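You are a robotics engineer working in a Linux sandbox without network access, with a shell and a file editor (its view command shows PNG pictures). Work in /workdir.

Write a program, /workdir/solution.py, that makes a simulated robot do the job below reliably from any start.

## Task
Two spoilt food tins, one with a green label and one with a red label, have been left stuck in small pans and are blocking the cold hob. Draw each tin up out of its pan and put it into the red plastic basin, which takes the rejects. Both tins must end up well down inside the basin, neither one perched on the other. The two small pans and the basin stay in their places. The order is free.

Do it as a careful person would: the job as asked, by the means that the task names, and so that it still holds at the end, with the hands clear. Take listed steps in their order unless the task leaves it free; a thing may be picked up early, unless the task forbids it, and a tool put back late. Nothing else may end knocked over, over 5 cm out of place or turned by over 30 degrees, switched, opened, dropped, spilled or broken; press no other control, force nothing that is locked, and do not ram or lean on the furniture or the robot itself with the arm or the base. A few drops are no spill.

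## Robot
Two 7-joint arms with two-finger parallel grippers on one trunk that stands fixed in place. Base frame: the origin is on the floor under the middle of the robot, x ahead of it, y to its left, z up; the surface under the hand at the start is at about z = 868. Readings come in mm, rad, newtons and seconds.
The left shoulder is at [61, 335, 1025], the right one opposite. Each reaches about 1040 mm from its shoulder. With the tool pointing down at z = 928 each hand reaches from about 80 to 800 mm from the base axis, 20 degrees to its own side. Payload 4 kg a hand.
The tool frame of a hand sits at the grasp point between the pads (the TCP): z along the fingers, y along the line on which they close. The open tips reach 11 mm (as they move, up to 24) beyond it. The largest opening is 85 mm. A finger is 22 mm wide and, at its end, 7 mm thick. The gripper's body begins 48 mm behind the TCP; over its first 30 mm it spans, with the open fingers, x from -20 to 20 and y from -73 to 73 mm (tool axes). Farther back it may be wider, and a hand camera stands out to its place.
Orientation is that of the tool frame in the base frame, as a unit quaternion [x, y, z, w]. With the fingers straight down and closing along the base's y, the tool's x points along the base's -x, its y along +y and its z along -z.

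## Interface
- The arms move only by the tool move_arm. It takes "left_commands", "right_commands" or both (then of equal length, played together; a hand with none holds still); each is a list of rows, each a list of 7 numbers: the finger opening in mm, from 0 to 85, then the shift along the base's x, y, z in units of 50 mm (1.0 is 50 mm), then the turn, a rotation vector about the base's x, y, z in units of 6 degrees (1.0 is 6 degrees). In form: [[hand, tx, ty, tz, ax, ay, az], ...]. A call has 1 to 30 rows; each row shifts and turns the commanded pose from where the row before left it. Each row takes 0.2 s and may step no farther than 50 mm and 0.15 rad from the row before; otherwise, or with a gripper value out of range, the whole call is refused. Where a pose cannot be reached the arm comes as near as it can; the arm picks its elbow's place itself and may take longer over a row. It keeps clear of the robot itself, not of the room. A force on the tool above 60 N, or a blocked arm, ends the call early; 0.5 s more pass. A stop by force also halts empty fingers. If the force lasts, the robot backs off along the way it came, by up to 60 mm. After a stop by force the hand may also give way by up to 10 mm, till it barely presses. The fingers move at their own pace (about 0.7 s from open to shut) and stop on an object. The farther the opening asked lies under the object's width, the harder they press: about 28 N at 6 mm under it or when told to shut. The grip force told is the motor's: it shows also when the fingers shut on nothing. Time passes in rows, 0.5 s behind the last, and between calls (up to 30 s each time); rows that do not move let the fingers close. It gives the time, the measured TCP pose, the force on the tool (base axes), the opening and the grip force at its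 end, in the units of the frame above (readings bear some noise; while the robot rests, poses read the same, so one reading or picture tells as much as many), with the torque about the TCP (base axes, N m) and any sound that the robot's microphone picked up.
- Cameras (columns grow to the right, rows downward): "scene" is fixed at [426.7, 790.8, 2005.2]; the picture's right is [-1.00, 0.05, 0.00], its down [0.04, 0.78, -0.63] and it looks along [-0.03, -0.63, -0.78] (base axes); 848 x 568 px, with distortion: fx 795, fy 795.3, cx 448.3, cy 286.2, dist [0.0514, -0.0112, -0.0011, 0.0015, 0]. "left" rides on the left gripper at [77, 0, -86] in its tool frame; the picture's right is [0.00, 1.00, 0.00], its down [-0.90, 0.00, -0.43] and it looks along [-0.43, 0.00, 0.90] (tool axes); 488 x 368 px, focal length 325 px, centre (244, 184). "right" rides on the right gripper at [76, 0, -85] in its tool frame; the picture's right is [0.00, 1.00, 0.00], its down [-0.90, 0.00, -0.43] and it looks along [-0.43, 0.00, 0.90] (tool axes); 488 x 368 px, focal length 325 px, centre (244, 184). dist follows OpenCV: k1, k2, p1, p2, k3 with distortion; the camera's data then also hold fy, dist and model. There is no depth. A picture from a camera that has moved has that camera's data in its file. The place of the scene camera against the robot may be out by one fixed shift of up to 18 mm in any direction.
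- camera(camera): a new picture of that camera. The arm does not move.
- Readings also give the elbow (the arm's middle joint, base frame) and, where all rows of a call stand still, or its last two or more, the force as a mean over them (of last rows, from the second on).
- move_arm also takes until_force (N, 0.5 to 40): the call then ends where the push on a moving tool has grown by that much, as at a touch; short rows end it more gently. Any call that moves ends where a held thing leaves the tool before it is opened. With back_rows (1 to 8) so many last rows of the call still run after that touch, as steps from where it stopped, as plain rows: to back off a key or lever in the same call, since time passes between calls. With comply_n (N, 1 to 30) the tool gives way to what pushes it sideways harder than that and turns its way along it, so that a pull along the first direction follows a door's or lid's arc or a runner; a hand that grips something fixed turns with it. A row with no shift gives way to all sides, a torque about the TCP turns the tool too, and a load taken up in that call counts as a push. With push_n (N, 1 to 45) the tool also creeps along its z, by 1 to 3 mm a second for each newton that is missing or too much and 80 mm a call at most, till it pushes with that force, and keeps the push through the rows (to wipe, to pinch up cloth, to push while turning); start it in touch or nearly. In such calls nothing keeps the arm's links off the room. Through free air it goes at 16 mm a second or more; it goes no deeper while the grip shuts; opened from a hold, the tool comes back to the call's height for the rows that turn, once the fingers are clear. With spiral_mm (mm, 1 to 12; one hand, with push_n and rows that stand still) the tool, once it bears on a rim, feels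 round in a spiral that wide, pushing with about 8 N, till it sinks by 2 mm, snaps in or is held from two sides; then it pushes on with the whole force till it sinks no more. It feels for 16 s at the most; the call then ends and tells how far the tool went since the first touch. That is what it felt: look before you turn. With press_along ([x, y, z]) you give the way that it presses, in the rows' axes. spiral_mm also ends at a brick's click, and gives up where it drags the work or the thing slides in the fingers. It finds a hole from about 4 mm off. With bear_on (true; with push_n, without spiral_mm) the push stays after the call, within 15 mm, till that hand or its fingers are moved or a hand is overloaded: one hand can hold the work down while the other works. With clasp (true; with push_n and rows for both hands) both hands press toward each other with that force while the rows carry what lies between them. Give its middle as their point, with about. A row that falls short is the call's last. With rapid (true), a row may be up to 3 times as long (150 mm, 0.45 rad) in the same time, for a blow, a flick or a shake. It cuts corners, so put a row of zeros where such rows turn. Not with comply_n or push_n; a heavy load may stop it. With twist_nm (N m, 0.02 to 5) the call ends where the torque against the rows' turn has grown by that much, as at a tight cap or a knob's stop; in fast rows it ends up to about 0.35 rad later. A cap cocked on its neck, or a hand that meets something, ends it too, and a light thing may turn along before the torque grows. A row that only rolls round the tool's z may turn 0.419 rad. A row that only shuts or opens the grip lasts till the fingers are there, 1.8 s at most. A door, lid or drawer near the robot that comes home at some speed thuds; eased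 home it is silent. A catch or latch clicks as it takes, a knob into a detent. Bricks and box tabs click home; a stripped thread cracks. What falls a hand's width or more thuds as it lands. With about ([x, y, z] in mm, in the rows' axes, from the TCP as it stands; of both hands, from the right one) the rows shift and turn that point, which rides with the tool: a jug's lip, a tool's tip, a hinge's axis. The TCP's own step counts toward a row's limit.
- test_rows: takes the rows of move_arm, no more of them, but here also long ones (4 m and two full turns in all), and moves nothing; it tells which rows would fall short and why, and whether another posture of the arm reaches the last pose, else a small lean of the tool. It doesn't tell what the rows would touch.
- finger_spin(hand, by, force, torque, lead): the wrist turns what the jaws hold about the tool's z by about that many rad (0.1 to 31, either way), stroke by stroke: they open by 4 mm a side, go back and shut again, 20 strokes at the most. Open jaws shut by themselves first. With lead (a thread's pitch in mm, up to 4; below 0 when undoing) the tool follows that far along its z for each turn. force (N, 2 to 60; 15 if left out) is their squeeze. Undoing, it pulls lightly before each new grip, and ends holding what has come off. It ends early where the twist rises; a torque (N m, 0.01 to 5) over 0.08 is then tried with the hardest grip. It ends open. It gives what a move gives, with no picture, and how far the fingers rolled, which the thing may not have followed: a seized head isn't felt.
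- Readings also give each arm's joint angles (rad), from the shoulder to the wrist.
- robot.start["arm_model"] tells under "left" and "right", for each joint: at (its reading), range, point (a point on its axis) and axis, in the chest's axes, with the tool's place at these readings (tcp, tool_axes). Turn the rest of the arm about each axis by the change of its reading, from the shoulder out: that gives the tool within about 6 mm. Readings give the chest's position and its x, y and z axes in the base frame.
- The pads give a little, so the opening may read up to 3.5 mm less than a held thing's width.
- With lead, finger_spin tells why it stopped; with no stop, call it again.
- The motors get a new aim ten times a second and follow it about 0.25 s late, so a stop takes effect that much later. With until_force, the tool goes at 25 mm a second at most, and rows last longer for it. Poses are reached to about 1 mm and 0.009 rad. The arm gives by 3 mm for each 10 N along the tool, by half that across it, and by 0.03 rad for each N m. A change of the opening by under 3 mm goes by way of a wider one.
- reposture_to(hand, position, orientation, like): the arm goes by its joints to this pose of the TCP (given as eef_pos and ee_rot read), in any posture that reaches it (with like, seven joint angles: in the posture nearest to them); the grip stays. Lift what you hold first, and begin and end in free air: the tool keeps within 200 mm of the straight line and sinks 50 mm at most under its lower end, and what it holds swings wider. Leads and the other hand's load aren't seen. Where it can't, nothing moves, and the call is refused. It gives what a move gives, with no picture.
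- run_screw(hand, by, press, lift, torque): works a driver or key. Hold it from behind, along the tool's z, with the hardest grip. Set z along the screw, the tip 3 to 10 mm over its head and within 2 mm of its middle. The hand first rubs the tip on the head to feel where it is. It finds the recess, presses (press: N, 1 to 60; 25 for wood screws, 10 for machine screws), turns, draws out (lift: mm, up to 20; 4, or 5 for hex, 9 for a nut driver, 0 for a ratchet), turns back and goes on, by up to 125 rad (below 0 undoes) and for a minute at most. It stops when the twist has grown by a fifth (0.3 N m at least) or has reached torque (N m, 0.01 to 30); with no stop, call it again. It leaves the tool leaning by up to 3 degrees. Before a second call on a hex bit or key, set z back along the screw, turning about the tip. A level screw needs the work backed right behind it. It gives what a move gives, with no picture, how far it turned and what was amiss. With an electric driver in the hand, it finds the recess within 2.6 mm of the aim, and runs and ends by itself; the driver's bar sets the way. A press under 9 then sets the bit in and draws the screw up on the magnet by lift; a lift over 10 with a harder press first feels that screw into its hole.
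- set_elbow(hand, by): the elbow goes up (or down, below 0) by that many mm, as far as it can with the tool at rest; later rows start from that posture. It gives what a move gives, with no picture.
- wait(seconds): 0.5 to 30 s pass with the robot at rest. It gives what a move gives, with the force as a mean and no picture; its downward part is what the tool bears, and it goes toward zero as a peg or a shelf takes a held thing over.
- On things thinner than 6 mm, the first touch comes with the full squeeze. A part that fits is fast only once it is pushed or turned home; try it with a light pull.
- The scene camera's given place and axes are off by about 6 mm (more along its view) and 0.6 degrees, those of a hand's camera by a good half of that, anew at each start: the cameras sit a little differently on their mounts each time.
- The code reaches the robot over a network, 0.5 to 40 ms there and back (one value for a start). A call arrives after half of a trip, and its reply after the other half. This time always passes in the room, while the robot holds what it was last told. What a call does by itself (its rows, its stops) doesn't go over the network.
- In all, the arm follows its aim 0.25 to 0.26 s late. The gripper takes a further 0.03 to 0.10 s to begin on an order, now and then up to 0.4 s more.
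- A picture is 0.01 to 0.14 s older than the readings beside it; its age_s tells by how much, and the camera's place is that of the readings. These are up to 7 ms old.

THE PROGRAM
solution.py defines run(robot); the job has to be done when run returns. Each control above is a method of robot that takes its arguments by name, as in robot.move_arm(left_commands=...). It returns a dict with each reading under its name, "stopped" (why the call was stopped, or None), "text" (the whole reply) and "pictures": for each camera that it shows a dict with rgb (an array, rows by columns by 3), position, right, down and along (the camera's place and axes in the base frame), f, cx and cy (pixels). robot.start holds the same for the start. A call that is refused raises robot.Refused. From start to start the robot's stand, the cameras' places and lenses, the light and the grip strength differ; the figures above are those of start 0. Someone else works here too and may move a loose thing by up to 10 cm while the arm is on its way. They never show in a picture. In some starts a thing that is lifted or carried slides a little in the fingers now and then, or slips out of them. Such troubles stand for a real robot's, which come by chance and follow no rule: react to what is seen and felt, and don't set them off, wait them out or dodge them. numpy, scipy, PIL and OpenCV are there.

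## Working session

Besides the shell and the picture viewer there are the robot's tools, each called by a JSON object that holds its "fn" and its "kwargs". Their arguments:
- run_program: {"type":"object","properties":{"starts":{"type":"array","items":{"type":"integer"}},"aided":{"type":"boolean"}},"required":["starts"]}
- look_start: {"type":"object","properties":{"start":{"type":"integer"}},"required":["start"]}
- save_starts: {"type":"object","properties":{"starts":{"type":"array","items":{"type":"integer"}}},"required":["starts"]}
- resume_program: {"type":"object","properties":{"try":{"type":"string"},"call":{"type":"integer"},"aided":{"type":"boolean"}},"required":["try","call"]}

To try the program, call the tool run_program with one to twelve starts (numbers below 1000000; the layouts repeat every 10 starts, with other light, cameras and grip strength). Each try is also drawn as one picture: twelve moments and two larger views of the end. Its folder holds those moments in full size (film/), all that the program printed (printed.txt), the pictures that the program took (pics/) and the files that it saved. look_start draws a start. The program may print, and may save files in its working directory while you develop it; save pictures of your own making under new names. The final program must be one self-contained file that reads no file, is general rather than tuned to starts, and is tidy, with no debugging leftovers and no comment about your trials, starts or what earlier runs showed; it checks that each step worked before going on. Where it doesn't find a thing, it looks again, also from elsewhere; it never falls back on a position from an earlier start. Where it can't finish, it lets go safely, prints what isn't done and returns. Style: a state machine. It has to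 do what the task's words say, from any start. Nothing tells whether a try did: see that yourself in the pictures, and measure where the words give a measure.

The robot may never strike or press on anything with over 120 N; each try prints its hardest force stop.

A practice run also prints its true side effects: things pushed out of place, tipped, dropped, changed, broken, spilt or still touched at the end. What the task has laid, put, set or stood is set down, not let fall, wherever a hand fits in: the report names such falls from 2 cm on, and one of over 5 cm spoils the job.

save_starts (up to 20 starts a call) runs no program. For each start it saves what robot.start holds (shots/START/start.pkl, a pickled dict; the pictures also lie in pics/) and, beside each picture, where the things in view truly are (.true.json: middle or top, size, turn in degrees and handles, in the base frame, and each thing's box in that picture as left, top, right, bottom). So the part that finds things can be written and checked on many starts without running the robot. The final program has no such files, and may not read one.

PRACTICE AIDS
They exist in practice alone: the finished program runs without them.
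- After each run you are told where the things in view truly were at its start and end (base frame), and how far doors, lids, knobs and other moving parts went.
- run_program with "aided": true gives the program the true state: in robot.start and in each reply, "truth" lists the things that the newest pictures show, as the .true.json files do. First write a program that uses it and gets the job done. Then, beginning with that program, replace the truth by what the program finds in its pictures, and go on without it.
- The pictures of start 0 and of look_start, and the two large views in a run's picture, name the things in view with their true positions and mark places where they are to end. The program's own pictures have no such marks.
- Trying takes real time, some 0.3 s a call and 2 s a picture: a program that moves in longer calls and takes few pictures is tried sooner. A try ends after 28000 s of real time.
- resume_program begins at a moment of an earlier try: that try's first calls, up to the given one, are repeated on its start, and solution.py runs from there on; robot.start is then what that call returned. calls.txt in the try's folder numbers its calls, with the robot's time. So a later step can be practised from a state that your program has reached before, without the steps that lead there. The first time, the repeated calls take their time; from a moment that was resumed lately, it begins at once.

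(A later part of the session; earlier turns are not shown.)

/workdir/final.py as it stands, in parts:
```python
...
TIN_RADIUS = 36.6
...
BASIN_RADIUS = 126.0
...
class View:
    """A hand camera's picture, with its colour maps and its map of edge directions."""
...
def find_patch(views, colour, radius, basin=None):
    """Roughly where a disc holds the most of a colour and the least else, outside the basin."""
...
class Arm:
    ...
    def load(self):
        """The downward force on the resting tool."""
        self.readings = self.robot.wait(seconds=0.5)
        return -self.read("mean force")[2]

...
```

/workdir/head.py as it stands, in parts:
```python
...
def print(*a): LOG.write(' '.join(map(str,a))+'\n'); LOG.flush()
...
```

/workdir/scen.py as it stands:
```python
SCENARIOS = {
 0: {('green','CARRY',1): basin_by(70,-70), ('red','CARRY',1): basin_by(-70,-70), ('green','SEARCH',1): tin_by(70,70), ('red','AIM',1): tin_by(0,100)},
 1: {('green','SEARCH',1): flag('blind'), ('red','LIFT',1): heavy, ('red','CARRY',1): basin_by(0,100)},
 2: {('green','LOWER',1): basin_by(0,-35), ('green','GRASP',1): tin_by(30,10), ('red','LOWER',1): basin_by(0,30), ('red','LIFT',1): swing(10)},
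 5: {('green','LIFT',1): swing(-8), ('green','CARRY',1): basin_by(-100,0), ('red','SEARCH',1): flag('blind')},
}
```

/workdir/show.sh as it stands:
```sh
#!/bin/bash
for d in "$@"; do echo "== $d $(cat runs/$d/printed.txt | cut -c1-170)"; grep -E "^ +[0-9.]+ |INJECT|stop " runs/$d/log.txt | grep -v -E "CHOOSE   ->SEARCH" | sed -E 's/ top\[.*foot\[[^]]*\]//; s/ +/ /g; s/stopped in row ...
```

View /workdir/runs/010_start55/film.png

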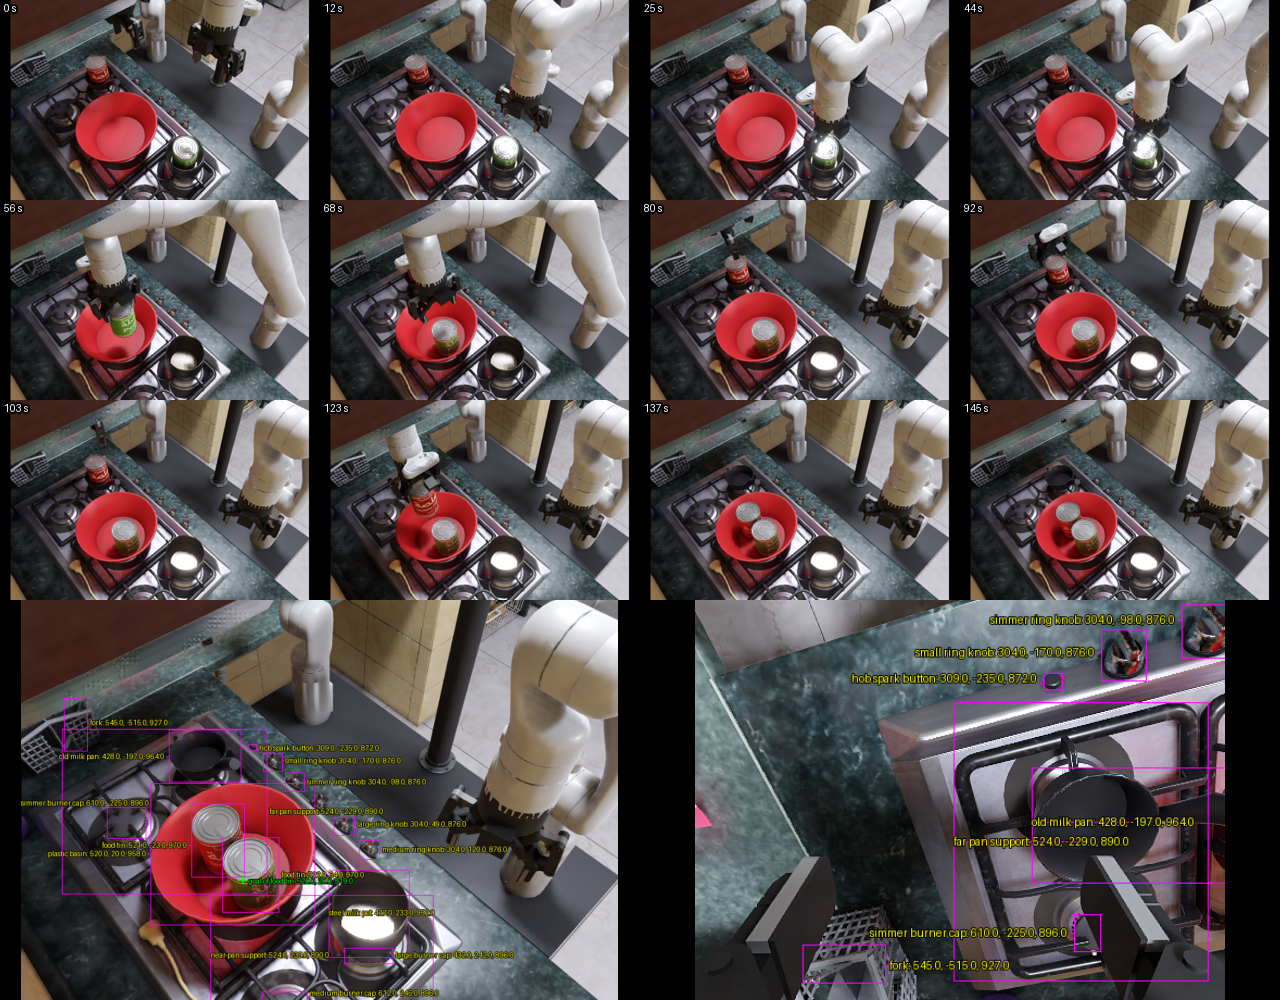

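```bash
cd /workdir && for s in 55 58; do echo == $s; awk '{printf "%s:%s:%s ", $1,$2,substr($4,1,1)}' runs/010_start$s/calls.txt; echo; done; grep -h -E "stop .*(left the|leaves|lost|slip)" runs/00[2-8]_start*/log.txt 2>/dev/null | cut -c1-260 | head -20
cat > solution.py <<'E'
def run(robot):
    r = robot.start
    print(r['stopped'], '|', r['left_eef_pos'], r['left_grip_width'], r['right_eef_pos'], r['right_grip_width'])
    print(r['text'].split('chest axes')[1][70:600])
E
```

```text
== 55
1:1.8:m 2:2.9:m 3:3.6:m 4:6.1:m 5:8.4:m 6:8.4:c 7:12.3:m 8:12.3:c 9:14.8:m 10:14.8:c 11:18.5:m 12:18.5:c 13:21.0:m 14:21.0:c 15:22.9:m 16:22.9:c 17:25.2:w 18:26.1:m 19:28.4:m 20:28.4:c 21:30.7:m 22:32.6:m 23:33.3:m 24:35.4:m 25:38.0:m 26:38.0:c 27:42.2:m 28:42.2:c 29:44.2:w 30:45.1:m 31:47.4:m 32:47.4:c 33:49.7:m 34:51.7:m 35:52.7:w 36:52.7:c 37:56.3:m 38:56.3:c 39:57.9:m 40:62.9:m 41:65.0:m 42:66.5:m 43:68.0:m 44:70.5:m 45:70.6:c 46:73.1:m 47:76.0:m 48:77.5:m 49:77.5:c 50:80.0:m 51:80.0:c 52:83.7:m 53:83.7:c 54:86.4:m 55:86.4:c 56:88.4:m 57:88.4:c 58:90.7:w 59:91.6:m 60:93.9:m 61:93.9:c 62:96.0:m 63:98.1:m 64:98.8:m 65:101.0:m 66:103.5:m 67:103.5:c 68:107.4:m 69:107.4:c 70:109.2:w 71:110.1:m 72:112.4:m 73:112.4:c 74:114.3:m 75:116.2:m 76:117.2:w 77:117.2:c 78:120.7:m 79:120.7:c 80:122.9:m 81:128.0:m 82:130.0:m 83:131.5:m 84:133.0:m 85:133.7:m 86:137.0:m 87:139.9:m 88:139.9:c 89:142.2:m 90:145.3:m 
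== 58
1:1.4:m 2:2.7:m 3:3.4:m 4:5.3:m 5:7.3:m 6:7.3:c 7:11.3:m 8:11.3:c 9:13.7:m 10:13.7:c 11:17.4:m 12:17.4:c 13:20.1:m 14:20.1:c 15:22.0:m 16:22.0:c 17:23.9:w 18:24.8:m 19:27.1:m 20:27.2:c 21:29.2:m 22:31.1:m 23:32.1:w 24:32.1:c 25:35.3:m 26:35.4:c 27:37.0:m 28:42.1:m 29:44.3:m 30:45.8:m 31:47.3:m 32:49.8:m 33:49.8:c 34:52.4:m 35:55.5:m 36:57.1:m 37:57.1:c 38:59.7:m 39:59.7:c 40:63.5:m 41:63.5:c 42:66.3:m 43:66.3:c 44:68.3:m 45:68.3:c 46:70.5:w 47:71.4:m 48:73.7:m 49:73.7:c 50:76.0:m 51:77.9:m 52:78.6:m 53:80.8:m 54:83.3:m 55:83.3:c 56:87.4:m 57:87.4:c 58:89.6:w 59:90.5:m 60:92.8:m 61:92.8:c 62:94.9:m 63:96.8:m 64:97.8:w 65:97.9:c 66:101.3:m 67:101.3:c 68:103.6:m 69:108.7:m 70:110.5:m 71:112.0:m 72:113.5:m 73:114.2:m 74:117.5:m 75:120.4:m 76:120.4:c 77:122.9:m 78:125.8:m 
        stop [ 474.9  232.4 1124.9] [-0.4 -0.5 -0.1] ['stopped in row 7 (left hand): the held thing left the tool; the commanded pose is now the measured one']
        stop [ 425.8 -184.  1126.1] [0.9 0.9 1.1] ['stopped in row 7 (right hand): the held thing left the tool; the commanded pose is now the measured one']
        stop [ 426.4  284.1 1109.5] [-1.9 -1.  -0.5] ['stopped in row 7 (left hand): the held thing left the tool; the commanded pose is now the measured one']
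        stop [ 476.1  234.2 1128. ] [0.4 0.3 1. ] ['stopped in row 7 (left hand): the held thing left the tool; the commanded pose is now the measured one']
```

{"fn": "resume_program", "kwargs": {"try": "010_start54", "call": 52}}

```text
start 54: the program ran to its end; ended at 79 s after 0 calls; force stops 0; side effects: tin was dropped, not set down; food tin was let fall 6 cm into its place; picture: runs/011_start54/film.png
truly, at the start (base frame, mm): food tin middle [477.0, 233.0, 970.0], turned 180.0 degrees; plastic basin middle [570.0, 20.0, 958.0], turned 180.0 degrees; food tin middle [478.0, -235.0, 970.0], turned 180.0 degrees; old milk pan middle [478.0, -197.0, 964.0], turned 180.0 degrees; steel milk pot middle [477.0, 233.0, 952.0], turned 180.0 degrees; simmer ring knob middle [354.0, -98.0, 876.0], turned to 0.0 degrees (shut 0.0, open 170.0); small ring knob middle [354.0, -170.0, 876.0], turned to 0.0 degrees (shut 0.0, open 170.0); medium ring knob middle [354.0, 120.0, 876.0], turned to 0.0 degrees (shut 0.0, open 170.0); wok ring knob middle [354.0, -23.0, 876.0], turned to 0.0 degrees (shut 0.0, open 170.0); large burner cap middle [482.0, 242.0, 896.0], turned 180.0 degrees; hob spark button middle [359.0, -235.0, 872.0], slid to -0.0 (shut 0.0, open 4.0); large ring knob middle [354.0, 49.0, 876.0], turned to 0.0 degrees (shut 0.0, open 170.0); far pan support middle [574.0, -229.0, 890.0], turned 180.0 degrees; near pan support middle [574.0, 239.0, 890.0], turned 180.0 degrees; wok pan support middle [563.0, 20.0, 890.0], turned 180.0 degrees; hood lamp switch middle [448.0, -215.0, 1589.0], slid to 0.0 (shut 0.0, open 16.0)
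truly, at the end (base frame, mm): food tin middle [571.0, 61.0, 970.0], turned 180.0 degrees; plastic basin middle [570.0, 20.0, 958.0], turned 180.0 degrees; food tin middle [484.0, -235.0, 970.0], turned -175.0 degrees; old milk pan middle [479.0, -197.0, 964.0], turned -179.0 degrees; steel milk pot middle [477.0, 233.0, 952.0], turned 180.0 degrees; far pan support middle [574.0, -229.0, 890.0], turned 180.0 degrees; hob spark button middle [359.0, -235.0, 872.0], slid to -0.0 (shut 0.0, open 4.0); small ring knob middle [354.0, -170.0, 876.0], turned to 0.0 degrees (shut 0.0, open 170.0); simmer burner cap middle [660.0, -225.0, 896.0], turned 180.0 degrees; large burner cap middle [482.0, 242.0, 896.0], turned 180.0 degrees; simmer ring knob middle [354.0, -98.0, 876.0], turned to 0.0 degrees (shut 0.0, open 170.0); medium ring knob middle [354.0, 120.0, 876.0], turned to 0.0 degrees (shut 0.0, open 170.0); wok ring knob middle [354.0, -23.0, 876.0], turned to 0.0 degrees (shut 0.0, open 170.0); fork middle [595.0, -515.0, 927.0], turned 180.0 degrees; near pan support middle [574.0, 239.0, 890.0], turned 180.0 degrees; wok pan support middle [563.0, 20.0, 890.0], turned 180.0 degrees
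truly, parts that move: simmer ring knob turns from 0 (shut) to 170 (open) degrees: 0 at the start, 0 to 0 on the way, 0 at the end; small ring knob turns from 0 (shut) to 170 (open) degrees: 0 at the start, 0 to 0 on the way, 0 at the end; medium ring knob turns from 0 (shut) to 170 (open) degrees: 0 at the start, 0 to 0 on the way, 0 at the end; wok ring knob turns from 0 (shut) to 170 (open) degrees: 0 at the start, 0 to 0 on the way, 0 at the end; hob spark button slides from 0 (shut) to 4 (open) mm: -0 at the start, -0 to -0 on the way, -0 at the end; large ring knob turns from 0 (shut) to 170 (open) degrees: 0 at the start, 0 to 0 on the way, 0 at the end; hood lamp switch slides from 0 (shut) to 16 (open) mm: 0 at the start, 0 to 0 on the way, 0 at the end
None | [320.9, 331.0, 1130.4] 85.4 [476.9, -237.2, 1129.2] 0.0
```

```bash
cd /workdir && cp final.py solution.py
cat > t12.py <<'E'
from final import *
import pickle,json,glob
np.set_printoptions(precision=0,suppress=True,linewidth=200)
for s in [17,18,19]+list(range(100,120)):
    d=pickle.load(open(f'shots/{s}/start.pkl','rb'))
    T={}
    for f in glob.glob(f'shots/{s}/**/*.true.json',recursive=True):
        j=json.load(open(f)); j=j if isinstance(j,list) else j.get('things',j)
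        for t in j:
            if 'basin' in t['name']: T['basin']=np.array(t.get('centre'))
    B=T['basin'];G=B+[-93,213,0];R=B+[-92,-255,0]
    views=[View(d['pictures'][k]) for k in ('left','right')]
    b=find_patch(views,'red',BASIN_RADIUS)
    out=[None if b is None else (b-B)[:2]]
    for c,X in (('green',G),('red',R)):
        p=find_patch(views,c,TIN_RADIUS/3,b); out.append(None if p is None else (p-X)[:2])
    st=[]
    for k in ('left','right'):
        im=np.asarray(d['pictures'][k]['rgb'],np.float32); g=im.mean(2)
        st.append((im.mean((0,1)), round(float(np.median(np.abs(cv2.Laplacian(g,-1)))),1), round(float(np.percentile(np.abs(cv2.Laplacian(cv2.GaussianBlur(g,(0,0),0.8),-1)),99)),1)))
    print(s,*out,'|',*st[0],'|',*st[1])
E
python t12.py
cat final.py devwrap.py harness.py scen.py > solution.py
```

```text
17 [-3. -9.] [-40.  13.] [-36.  11.] | [93. 86. 88.] 6.0 53.5 | [94. 75. 84.] 4.7 42.3
18 [ 4. -0.] [-38.   2.] [-39.  10.] | [87. 66. 68.] 3.7 33.4 | [101.  76.  85.] 4.7 46.9
19 [2. 0.] [-40.   2.] [-31.   6.] | [102.  83.  83.] 4.7 40.4 | [92. 64. 65.] 3.7 37.7
100 [4. 3.] [-38.   5.] [-30.  18.] | [73. 59. 60.] 5.7 52.3 | [64. 47. 51.] 3.0 21.3
101 [-0.  0.] [-37.  -3.] [-28.   5.] | [84. 73. 77.] 3.7 33.0 | [93. 74. 81.] 5.0 46.6
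102 [ 5. -2.] [-42.  -5.] [-28.   8.] | [64. 52. 53.] 4.0 31.4 | [96. 68. 72.] 4.3 45.7
103 [ 2. -1.] [-40.  11.] [-36.  14.] | [88. 77. 80.] 3.7 30.4 | [111.  78.  86.] 3.7 34.8
104 [ 4. -2.] [-38.  -0.] [-34.   8.] | [92. 75. 77.] 4.0 35.9 | [87. 68. 74.] 4.3 38.2
105 [1. 0.] [-41.  -2.] [-32.   6.] | [119.  97. 104.] 4.7 42.4 | [109.  79.  88.] 6.0 60.1
106 [6. 0.] [-41.  -3.] [-37.  15.] | [105.  86.  92.] 4.7 43.4 | [120.  81.  82.] 5.3 53.8
107 [-2.  2.] [-34.   8.] [-30.  12.] | [102.  95.  99.] 5.7 45.5 | [116. 101. 110.] 5.0 43.3
108 [3. 2.] [-39.   4.] [-35.  12.] | [93. 75. 82.] 4.7 45.1 | [110.  79.  87.] 3.7 31.3
109 [ 1. -2.] [-36.   0.] [-37.  13.] | [102.  90.  95.] 7.0 60.1 | [106.  82.  95.] 5.7 57.6
110 [4. 6.] [-38.   3.] [-34.  11.] | [81. 68. 72.] 5.3 50.9 | [81. 56. 62.] 4.3 46.8
111 [-4. -2.] [-36. -10.] [-38.   3.] | [89. 76. 79.] 4.7 42.6 | [80. 63. 68.] 6.0 50.6
112 [ 1. -3.] [-41.   4.] [-37.  17.] | [80. 78. 87.] 4.0 34.8 | [91. 66. 73.] 4.3 44.8
113 [ 3. -5.] [-44.   2.] [-40.  15.] | [109.  88.  90.] 4.7 44.5 | [119.  90.  94.] 5.0 49.5
114 [3. 0.] [-39.  -3.] [-30.   5.] | [76. 72. 82.] 4.7 41.6 | [85. 65. 73.] 3.3 26.3
115 [-0. -3.] [-42.  -1.] [-43.  17.] | [98. 75. 77.] 6.0 52.6 | [90. 70. 77.] 4.3 44.1
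116 [ 0. -2.] [-32.   0.] [-33.  13.] | [95. 80. 83.] 6.7 55.6 | [111.  80.  87.] 4.0 39.4
117 [-2.  2.] [-39.   4.] [-30.  -3.] | [94. 79. 84.] 3.7 30.2 | [101.  80.  91.] 5.3 46.1
118 [-2.  2.] [-44.  -1.] [-46.  17.] | [92. 77. 81.] 4.7 43.2 | [100.  76.  81.] 5.0 51.0
119 [0. 0.] [-42.  -3.] [-33.  10.] | [85. 71. 76.] 4.0 37.4 | [103.  71.  80.] 4.0 44.9
```

{"fn": "run_program", "kwargs": {"starts": [0,1,5], "aided": true}}

```text
start 0: the program ran to its end; ended at 135 s after 83 calls; force stops 0; side effects: none; picture: runs/012_start0/film.png
truly, at the start (base frame, mm): food tin middle [427.0, 283.0, 970.0], turned 180.0 degrees; plastic basin middle [520.0, 70.0, 958.0], turned 180.0 degrees; food tin middle [428.0, -185.0, 970.0], turned 180.0 degrees; steel milk pot middle [427.0, 283.0, 952.0], turned 180.0 degrees; old milk pan middle [428.0, -147.0, 964.0], turned 180.0 degrees; large burner cap middle [432.0, 292.0, 896.0], turned 180.0 degrees; small ring knob middle [304.0, -120.0, 876.0], turned to 0.0 degrees (shut 0.0, open 170.0); simmer ring knob middle [304.0, -48.0, 876.0], turned to 0.0 degrees (shut 0.0, open 170.0); hob spark button middle [309.0, -185.0, 872.0], slid to -0.0 (shut 0.0, open 4.0); medium ring knob middle [304.0, 170.0, 876.0], turned to 0.0 degrees (shut 0.0, open 170.0); wok ring knob middle [304.0, 27.0, 876.0], turned to 0.0 degrees (shut 0.0, open 170.0); near pan support middle [524.0, 289.0, 890.0], turned 180.0 degrees; far pan support middle [524.0, -179.0, 890.0], turned 180.0 degrees; large ring knob middle [304.0, 99.0, 876.0], turned to 0.0 degrees (shut 0.0, open 170.0); wok pan support middle [513.0, 70.0, 890.0], turned 180.0 degrees; medium burner cap middle [612.0, 295.0, 896.0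], turned 180.0 degrees
truly, at the end (base frame, mm): food tin middle [523.0, 114.0, 970.0], turned -180.0 degrees; plastic basin middle [520.0, 70.0, 958.0], turned 180.0 degrees; food tin middle [523.0, 28.0, 970.0], turned 180.0 degrees; steel milk pot middle [427.0, 283.0, 952.0], turned 180.0 degrees; large burner cap middle [432.0, 292.0, 896.0], turned 180.0 degrees; old milk pan middle [428.0, -147.0, 964.0], turned 180.0 degrees; hob spark button middle [309.0, -185.0, 872.0], slid to -0.0 (shut 0.0, open 4.0); medium ring knob middle [304.0, 170.0, 876.0], turned to 0.0 degrees (shut 0.0, open 170.0); fork middle [545.0, -465.0, 927.0], turned 180.0 degrees; near pan support middle [524.0, 289.0, 890.0], turned 180.0 degrees; small ring knob middle [304.0, -120.0, 876.0], turned to 0.0 degrees (shut 0.0, open 170.0); far pan support middle [524.0, -179.0, 890.0], turned 180.0 degrees; medium burner cap middle [612.0, 295.0, 896.0], turned 180.0 degrees; simmer ring knob middle [304.0, -48.0, 876.0], turned to 0.0 degrees (shut 0.0, open 170.0); wok ring knob middle [304.0, 27.0, 876.0], turned to 0.0 degrees (shut 0.0, open 170.0); simmer burner cap middle [610.0, -175.0, 896.0], turned 180.0 degrees
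truly, parts that move: small ring knob turns from 0 (shut) to 170 (open) degrees: 0 at the start, 0 to 0 on the way, 0 at the end; simmer ring knob turns from 0 (shut) to 170 (open) degrees: 0 at the start, 0 to 0 on the way, 0 at the end; hob spark button slides from 0 (shut) to 4 (open) mm: -0 at the start, -0 to -0 on the way, -0 at the end; medium ring knob turns from 0 (shut) to 170 (open) degrees: 0 at the start, 0 to 0 on the way, 0 at the end; wok ring knob turns from 0 (shut) to 170 (open) degrees: 0 at the start, 0 to 0 on the way, 0 at the end; large ring knob turns from 0 (shut) to 170 (open) degrees: 0 at the start, 0 to 0 on the way, 0 at the end

start 1: the program ran to its end; ended at 176 s after 104 calls; force stops 0; side effects: none; picture: runs/012_start1/film.png
truly, at the start (base frame, mm): food tin middle [477.0, 233.0, 970.0], turned 180.0 degrees; plastic basin middle [570.0, 20.0, 958.0], turned 180.0 degrees; food tin middle [478.0, -235.0, 970.0], turned 180.0 degrees; old milk pan middle [478.0, -197.0, 964.0], turned 180.0 degrees; steel milk pot middle [477.0, 233.0, 952.0], turned 180.0 degrees; simmer ring knob middle [354.0, -98.0, 876.0], turned to 0.0 degrees (shut 0.0, open 170.0); wok ring knob middle [354.0, -23.0, 876.0], turned to 0.0 degrees (shut 0.0, open 170.0); medium ring knob middle [354.0, 120.0, 876.0], turned to 0.0 degrees (shut 0.0, open 170.0); small ring knob middle [354.0, -170.0, 876.0], turned to 0.0 degrees (shut 0.0, open 170.0); large burner cap middle [482.0, 242.0, 896.0], turned 180.0 degrees; large ring knob middle [354.0, 49.0, 876.0], turned to 0.0 degrees (shut 0.0, open 170.0); hob spark button middle [359.0, -235.0, 872.0], slid to -0.0 (shut 0.0, open 4.0); wok pan support middle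 [563.0, 20.0, 890.0], turned 180.0 degrees; far pan support middle [574.0, -229.0, 890.0], turned 180.0 degrees; near pan support middle [574.0, 239.0, 890.0], turned 180.0 degrees; simmer burner cap middle [660.0, -225.0, 896.0], turned 180.0 degrees
truly, at the end (base frame, mm): food tin middle [477.0, 233.0, 970.0], turned 180.0 degrees; plastic basin middle [570.0, 20.0, 958.0], turned 180.0 degrees; food tin middle [572.0, -24.0, 970.0], turned 179.0 degrees; steel milk pot middle [477.0, 233.0, 952.0], turned 180.0 degrees; old milk pan middle [478.0, -197.0, 964.0], turned 180.0 degrees; hob spark button middle [359.0, -235.0, 872.0], slid to -0.0 (shut 0.0, open 4.0); large burner cap middle [482.0, 242.0, 896.0], turned 180.0 degrees; small ring knob middle [354.0, -170.0, 876.0], turned to 0.0 degrees (shut 0.0, open 170.0); medium ring knob middle [354.0, 120.0, 876.0], turned to 0.0 degrees (shut 0.0, open 170.0); simmer ring knob middle [354.0, -98.0, 876.0], turned to 0.0 degrees (shut 0.0, open 170.0); far pan support middle [574.0, -229.0, 890.0], turned 180.0 degrees; near pan support middle [574.0, 239.0, 890.0], turned 180.0 degrees; fork middle [595.0, -515.0, 927.0], turned 180.0 degrees; large ring knob middle [354.0, 49.0, 876.0], turned to 0.0 degrees (shut 0.0, open 170.0); wok ring knob middle [354.0, -23.0, 876.0], turned to 0.0 degrees (shut 0.0, open 170.0); medium burner cap middle [662.0, 245.0, 896.0], turned 180.0 degrees
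truly, parts that move: simmer ring knob turns from 0 (shut) to 170 (open) degrees: 0 at the start, 0 to 0 on the way, 0 at the end; wok ring knob turns from 0 (shut) to 170 (open) degrees: 0 at the start, 0 to 0 on the way, 0 at the end; medium ring knob turns from 0 (shut) to 170 (open) degrees: 0 at the start, 0 to 0 on the way, 0 at the end; small ring knob turns from 0 (shut) to 170 (open) degrees: 0 at the start, 0 to 0 on the way, 0 at the end; large ring knob turns from 0 (shut) to 170 (open) degrees: 0 at the start, 0 to 0 on the way, 0 at the end; hob spark button slides from 0 (shut) to 4 (open) mm: -0 at the start, -0 to -0 on the way, -0 at the end; lighter button slides from 0 (shut) to 4 (open) mm: -0 at the start, -0 to -0 on the way, -0 at the end
Not done: the green tin is not down in the basin (it was not found standing anywhere on the hob).

start 5: the program crashed; ended at 37 s after 25 calls; force stops 0; side effects: none; picture: runs/012_start5/film.png
truly, at the start (base frame, mm): food tin middle [427.0, 233.0, 970.0], turned 180.0 degrees; plastic basin middle [520.0, 20.0, 958.0], turned 180.0 degrees; food tin middle [428.0, -235.0, 970.0], turned 180.0 degrees; old milk pan middle [428.0, -197.0, 964.0], turned 180.0 degrees; steel milk pot middle [427.0, 233.0, 952.0], turned 180.0 degrees; simmer ring knob middle [304.0, -98.0, 876.0], turned to 0.0 degrees (shut 0.0, open 170.0); small ring knob middle [304.0, -170.0, 876.0], turned to 0.0 degrees (shut 0.0, open 170.0); wok ring knob middle [304.0, -23.0, 876.0], turned to 0.0 degrees (shut 0.0, open 170.0); hob spark button middle [309.0, -235.0, 872.0], slid to -0.0 (shut 0.0, open 4.0); large burner cap middle [432.0, 242.0, 896.0], turned 180.0 degrees; medium ring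 knob middle [304.0, 120.0, 876.0], turned to 0.0 degrees (shut 0.0, open 170.0); large ring knob middle [304.0, 49.0, 876.0], turned to 0.0 degrees (shut 0.0, open 170.0); far pan support middle [524.0, -229.0, 890.0], turned 180.0 degrees; wok pan support middle [513.0, 20.0, 890.0], turned 180.0 degrees; near pan support middle [524.0, 239.0, 890.0], turned 180.0 degrees; simmer burner cap middle [610.0, -225.0, 896.0], turned 180.0 degrees
truly, at the end (base frame, mm): food tin middle [426.0, 235.0, 970.0], turned 178.0 degrees; plastic basin middle [520.0, 20.0, 958.0], turned 180.0 degrees; food tin middle [428.0, -235.0, 970.0], turned 180.0 degrees; steel milk pot middle [427.0, 233.0, 952.0], turned -180.0 degrees; large burner cap middle [432.0, 242.0, 896.0], turned 180.0 degrees; old milk pan middle [428.0, -197.0, 964.0], turned 180.0 degrees; near pan support middle [524.0, 239.0, 890.0], turned 180.0 degrees; hob spark button middle [309.0, -235.0, 872.0], slid to -0.0 (shut 0.0, open 4.0); medium burner cap middle [612.0, 245.0, 896.0], turned 180.0 degrees; small ring knob middle [304.0, -170.0, 876.0], turned to 0.0 degrees (shut 0.0, open 170.0); medium ring knob middle [304.0, 120.0, 876.0], turned to 0.0 degrees (shut 0.0, open 170.0); far pan support middle [524.0, -229.0, 890.0], turned 180.0 degrees; wok pan support middle [513.0, 20.0, 890.0], turned 180.0 degrees; large ring knob middle [304.0, 49.0, 876.0], turned to 0.0 degrees (shut 0.0, open 170.0); fork middle [545.0, -515.0, 927.0], turned 180.0 degrees; simmer ring knob middle [304.0, -98.0, 876.0], turned to 0.0 degrees (shut 0.0, open 170.0)
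truly, parts that move: simmer ring knob turns from 0 (shut) to 170 (open) degrees: 0 at the start, 0 to 0 on the way, 0 at the end; small ring knob turns from 0 (shut) to 170 (open) degrees: 0 at the start, 0 to 0 on the way, 0 at the end; wok ring knob turns from 0 (shut) to 170 (open) degrees: 0 at the start, 0 to 0 on the way, 0 at the end; hob spark button slides from 0 (shut) to 4 (open) mm: -0 at the start, -0 to -0 on the way, -0 at the end; medium ring knob turns from 0 (shut) to 170 (open) degrees: 0 at the start, 0 to 0 on the way, 0 at the end; large ring knob turns from 0 (shut) to 170 (open) degrees: 0 at the start, 0 to 0 on the way, 0 at the end
Traceback (most recent call last):
  File "solution.py", line 768, in run
    _run(robot)
    ~~~~^^^^^^^
  File "solution.py", line 712, in run
    Job(robot).run()
    ~~~~~~~~~~~~~~^^
  File "solution.py", line 446, in run
    state = self.step(state)
  File "solution.py", line 765, in step
    if act: _log('   INJECT', state.name); act(job)
                                           ~~~^^^^^
  File "solution.py", line 787, in f
    j.arm.rise()
    ~~~~~~~~~~^^
  File "solution.py", line 377, in rise
    self.move(at_height(self.position, TRAVEL_HEIGHT), self.rotation)
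    ~~~~~~~~~^^^^^^^^^^^^^^^^^^^^^^^^^^^^^^^^^^^^^^^^^^^^^^^^^^^^^^^^
  File "solution.py", line 360, in move
    raise Setback(stopped or f"the {self.side} hand fell short of its goal")
<run_path>.Setback: stopped in row 5 (left hand): the held thing left the tool; the commanded pose is now the measured one
```

```bash
cd /workdir && cp final.py solution.py && ls runs | tail -4 && W=110 ./show.sh 012_start0 012_start1 012_start5 | grep -v "stop \["
```

```text
011_start54
012_start0
012_start1
012_start5
== 012_start0 
 1.3 green left SURVEY ->INSPECT tcp[ 358.5 285.9 1130.8] w85.0 
 7.8 green left INSPECT ->CHOOSE tcp[ 479.4 68.3 1127.6] w85.0 
 INJECT SEARCH
 11.9 green left SEARCH ->CALIBRATE tcp[ 458.8 351.4 1130.9] w85.0 
 20.6 green left CALIBRATE->AIM tcp[ 431.8 276.9 1082. ] w85.0 shift[ 2.5 0.8 -0.3] 
 24.4 green left AIM ->GRASP tcp[ 427.5 283.5 1083.6] w85.0 
 29.8 green left GRASP ->LIFT tcp[ 427.4 283. 1003.6] w73.8 
 32.7 green left LIFT ->CARRY tcp[ 427.2 282.6 1128.5] w73.8 
 INJECT CARRY
 39.5 green left CARRY ->CARRY tcp[ 590.9 42.8 1130.3] w73.8 
 42.3 green left CARRY ->LOWER tcp[ 524.1 111.3 1128.9] w73.8 
 51.1 green left LOWER ->RELEASE tcp[ 523. 114. 1003.6] w73.8 
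 54.2 green left RELEASE ->INSPECT tcp[ 522.3 113.8 1130.6] w85.1 
 56.7 green left INSPECT ->CHOOSE tcp[ 484.2 72. 1128.8] w85.1 
 63.6 red right SEARCH ->CALIBRATE tcp[ 384.5 -167.8 1131. ] w85.2 
 72.5 red right CALIBRATE->AIM tcp[ 428.8 -178.9 1077.5] w85.2 shift[ 0.1 -0.7 -5.5] 
 INJECT AIM
 74.8 red right AIM ->RECOVER tcp[ 428.8 -83.1 1080.3] w85.2 SETBACK it is no longer where it was seen
 78.1 red right RECOVER ->CHOOSE tcp[ 428. -84.2 1129.3] w85.2 
 80.6 red right SEARCH ->AIM tcp[ 390.1 -84.9 1130.6] w85.2 
 86.6 red right AIM ->GRASP tcp[ 428. -184. 1081.1] w85.2 
 92.2 red right GRASP ->LIFT tcp[ 428.6 -185.5 998.3] w74.2 
 95.2 red right LIFT ->CARRY tcp[ 428.7 -184.5 1129.6] w74.2 
 INJECT CARRY
 105.7 red right CARRY ->RECOVER tcp[ 452.6 -39.1 1130. ] w74.2 SETBACK the basin is no longer where it was se
 106.7 red right RECOVER ->CARRY tcp[ 452.6 -39.2 1129.9] w74.2 
 109.3 red right CARRY ->LOWER tcp[ 514.8 18.6 1129.7] w74.2 
 119.9 red right LOWER ->RELEASE tcp[523.4 27.5 998.3] w74.2 
 123.0 red right RELEASE ->INSPECT tcp[ 521.9 28.3 1129.3] w85.1 
 130.0 red left INSPECT ->CHOOSE tcp[ 482.7 66.6 1132.4] w85.1 
 130.0 red left CHOOSE ->FINISH tcp[ 482.7 66.6 1132.4] w85.1 
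 135.3 red left FINISH ->DONE tcp[ 319.6 330.1 1131. ] w85.1 
== 012_start1 Not done: the green tin is not down in the basin (it was not found standing anywhere on the hob).
 1.2 green left SURVEY ->INSPECT tcp[ 320.7 194.2 1130.6] w85.3 
 7.9 green left INSPECT ->CHOOSE tcp[ 530.8 19.3 1128.3] w85.3 
 INJECT SEARCH
 78.1 green right SEARCH ->GIVE_UP tcp[ 581.5 -349.7 1127.7] w85.4 SETBACK it was not found standing anywhere 
 78.1 green right GIVE_UP ->RECOVER tcp[ 581.5 -349.7 1127.7] w85.4 
 81.5 green right RECOVER ->CHOOSE tcp[ 580.9 -349.5 1130.7] w85.4 
 83.4 red right SEARCH ->CALIBRATE tcp[ 435.4 -226.4 1132. ] w85.4 
 92.2 red right CALIBRATE->AIM tcp[ 471.9 -226.1 1089.4] w85.4 shift[-5.5 -1.9 4.6] 
 96.3 red right AIM ->GRASP tcp[ 476.8 -235.4 1082.5] w85.4 
 101.7 red right GRASP ->LIFT tcp[ 480.7 -234.2 1000.8] w74.2 
 INJECT LIFT
 104.7 red right LIFT ->PUT_BACK tcp[ 478.8 -235.3 1130.6] w74.2 SETBACK the pan came up with it
 113.5 red right PUT_BACK ->RELEASE tcp[ 482. -235.4 1000.6] w74.2 
 116.6 red right RELEASE ->INSPECT tcp[ 481.6 -234.5 1131.7] w85.3 
 123.0 red left INSPECT ->CHOOSE tcp[ 525.5 18.2 1130.4] w85.3 
 130.4 red right SEARCH ->AIM tcp[ 438.5 -236.5 1129.6] w85.3 
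 136.8 red right AIM ->GRASP tcp[ 481. -235.6 1087. ] w85.3 
 141.9 red right GRASP ->LIFT tcp[ 482. -236.6 1008.2] w73.9 
 144.9 red right LIFT ->CARRY tcp[ 482.2 -236.9 1128.9] w73.9 
 INJECT CARRY
 149.2 red right CARRY ->CARRY tcp[ 555.1 69.4 1129.4] w73.9 
 151.1 red right CARRY ->LOWER tcp[ 567.2 -20.3 1129.6] w73.9 
 160.0 red right LOWER ->RELEASE tcp[ 571.6 -24.3 1008. ] w73.9 
 163.2 red right RELEASE ->INSPECT tcp[ 572.2 -23.6 1130.1] w85.4 
 170.5 red left INSPECT ->CHOOSE tcp[ 534.1 17.4 1129.3] w85.3 
 170.5 red left CHOOSE ->FINISH tcp[ 534.1 17.4 1129.3] w85.3 
 176.4 red left FINISH ->DONE tcp[ 317.4 330.4 1130.8] w85.3 
== 012_start5 Traceback (most recent call last):
  File "<frozen runpy>", line 203, in _run_module_as_main
  File "<frozen runpy>", line 88, in _run_code
  File "solution.py", line 768, in run
    _run(robot)
    ~~~~^^^^^^^
  File "solution.py", line 712, in run
    Job(robot).run()
    ~~~~~~~~~~~~~~^^
  File "solution.py", line 446, in run
    state = self.step(state)
  File "solution.py", line 765, in step
    if act: _log('   INJECT', state.name); act(job)
                                           ~~~^^^^^
  File "solution.py", line 787, in f
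    j.arm.rise()
    ~~~~~~~~~~^^
  File "solution.py", line 377, in rise
    self.move(at_height(self.position, TRAVEL_HEIGHT), self.rotation)
    ~~~~~~~~~^^^^^^^^^^^^^^^^^^^^^^^^^^^^^^^^^^^^^^^^^^^^^^^^^^^^^^^^
  File "solution.py", line 360, in move
    raise Setback(stopped or f"the {self.side} hand fell short of its goal")
<run_path>.Setback: stopped in row 5 (left hand): the held thing left the tool; the commanded pose is now the measured one
 1.5 green left SURVEY ->INSPECT tcp[ 339.2 160.4 1129.5] w85.1 
 8.3 green left INSPECT ->CHOOSE tcp[ 480.7 14.3 1130.7] w85.1 
 12.0 green left SEARCH ->CALIBRATE tcp[ 380.9 230.9 1130.2] w85.1 
 21.4 green left CALIBRATE->AIM tcp[ 426.2 224.3 1083.4] w85.1 shift[-1.5 3. -0.9] 
 25.1 green left AIM ->GRASP tcp[ 428. 233.3 1082.8] w85.1 
 30.7 green left GRASP ->LIFT tcp[ 427.7 233.1 1002.3] w73.9 
 INJECT LIFT
```

```bash
cd /workdir && cmp final.py solution.py && cmp solution.py runs/010_start47/solution.py && echo identical
```

```text
identical
```

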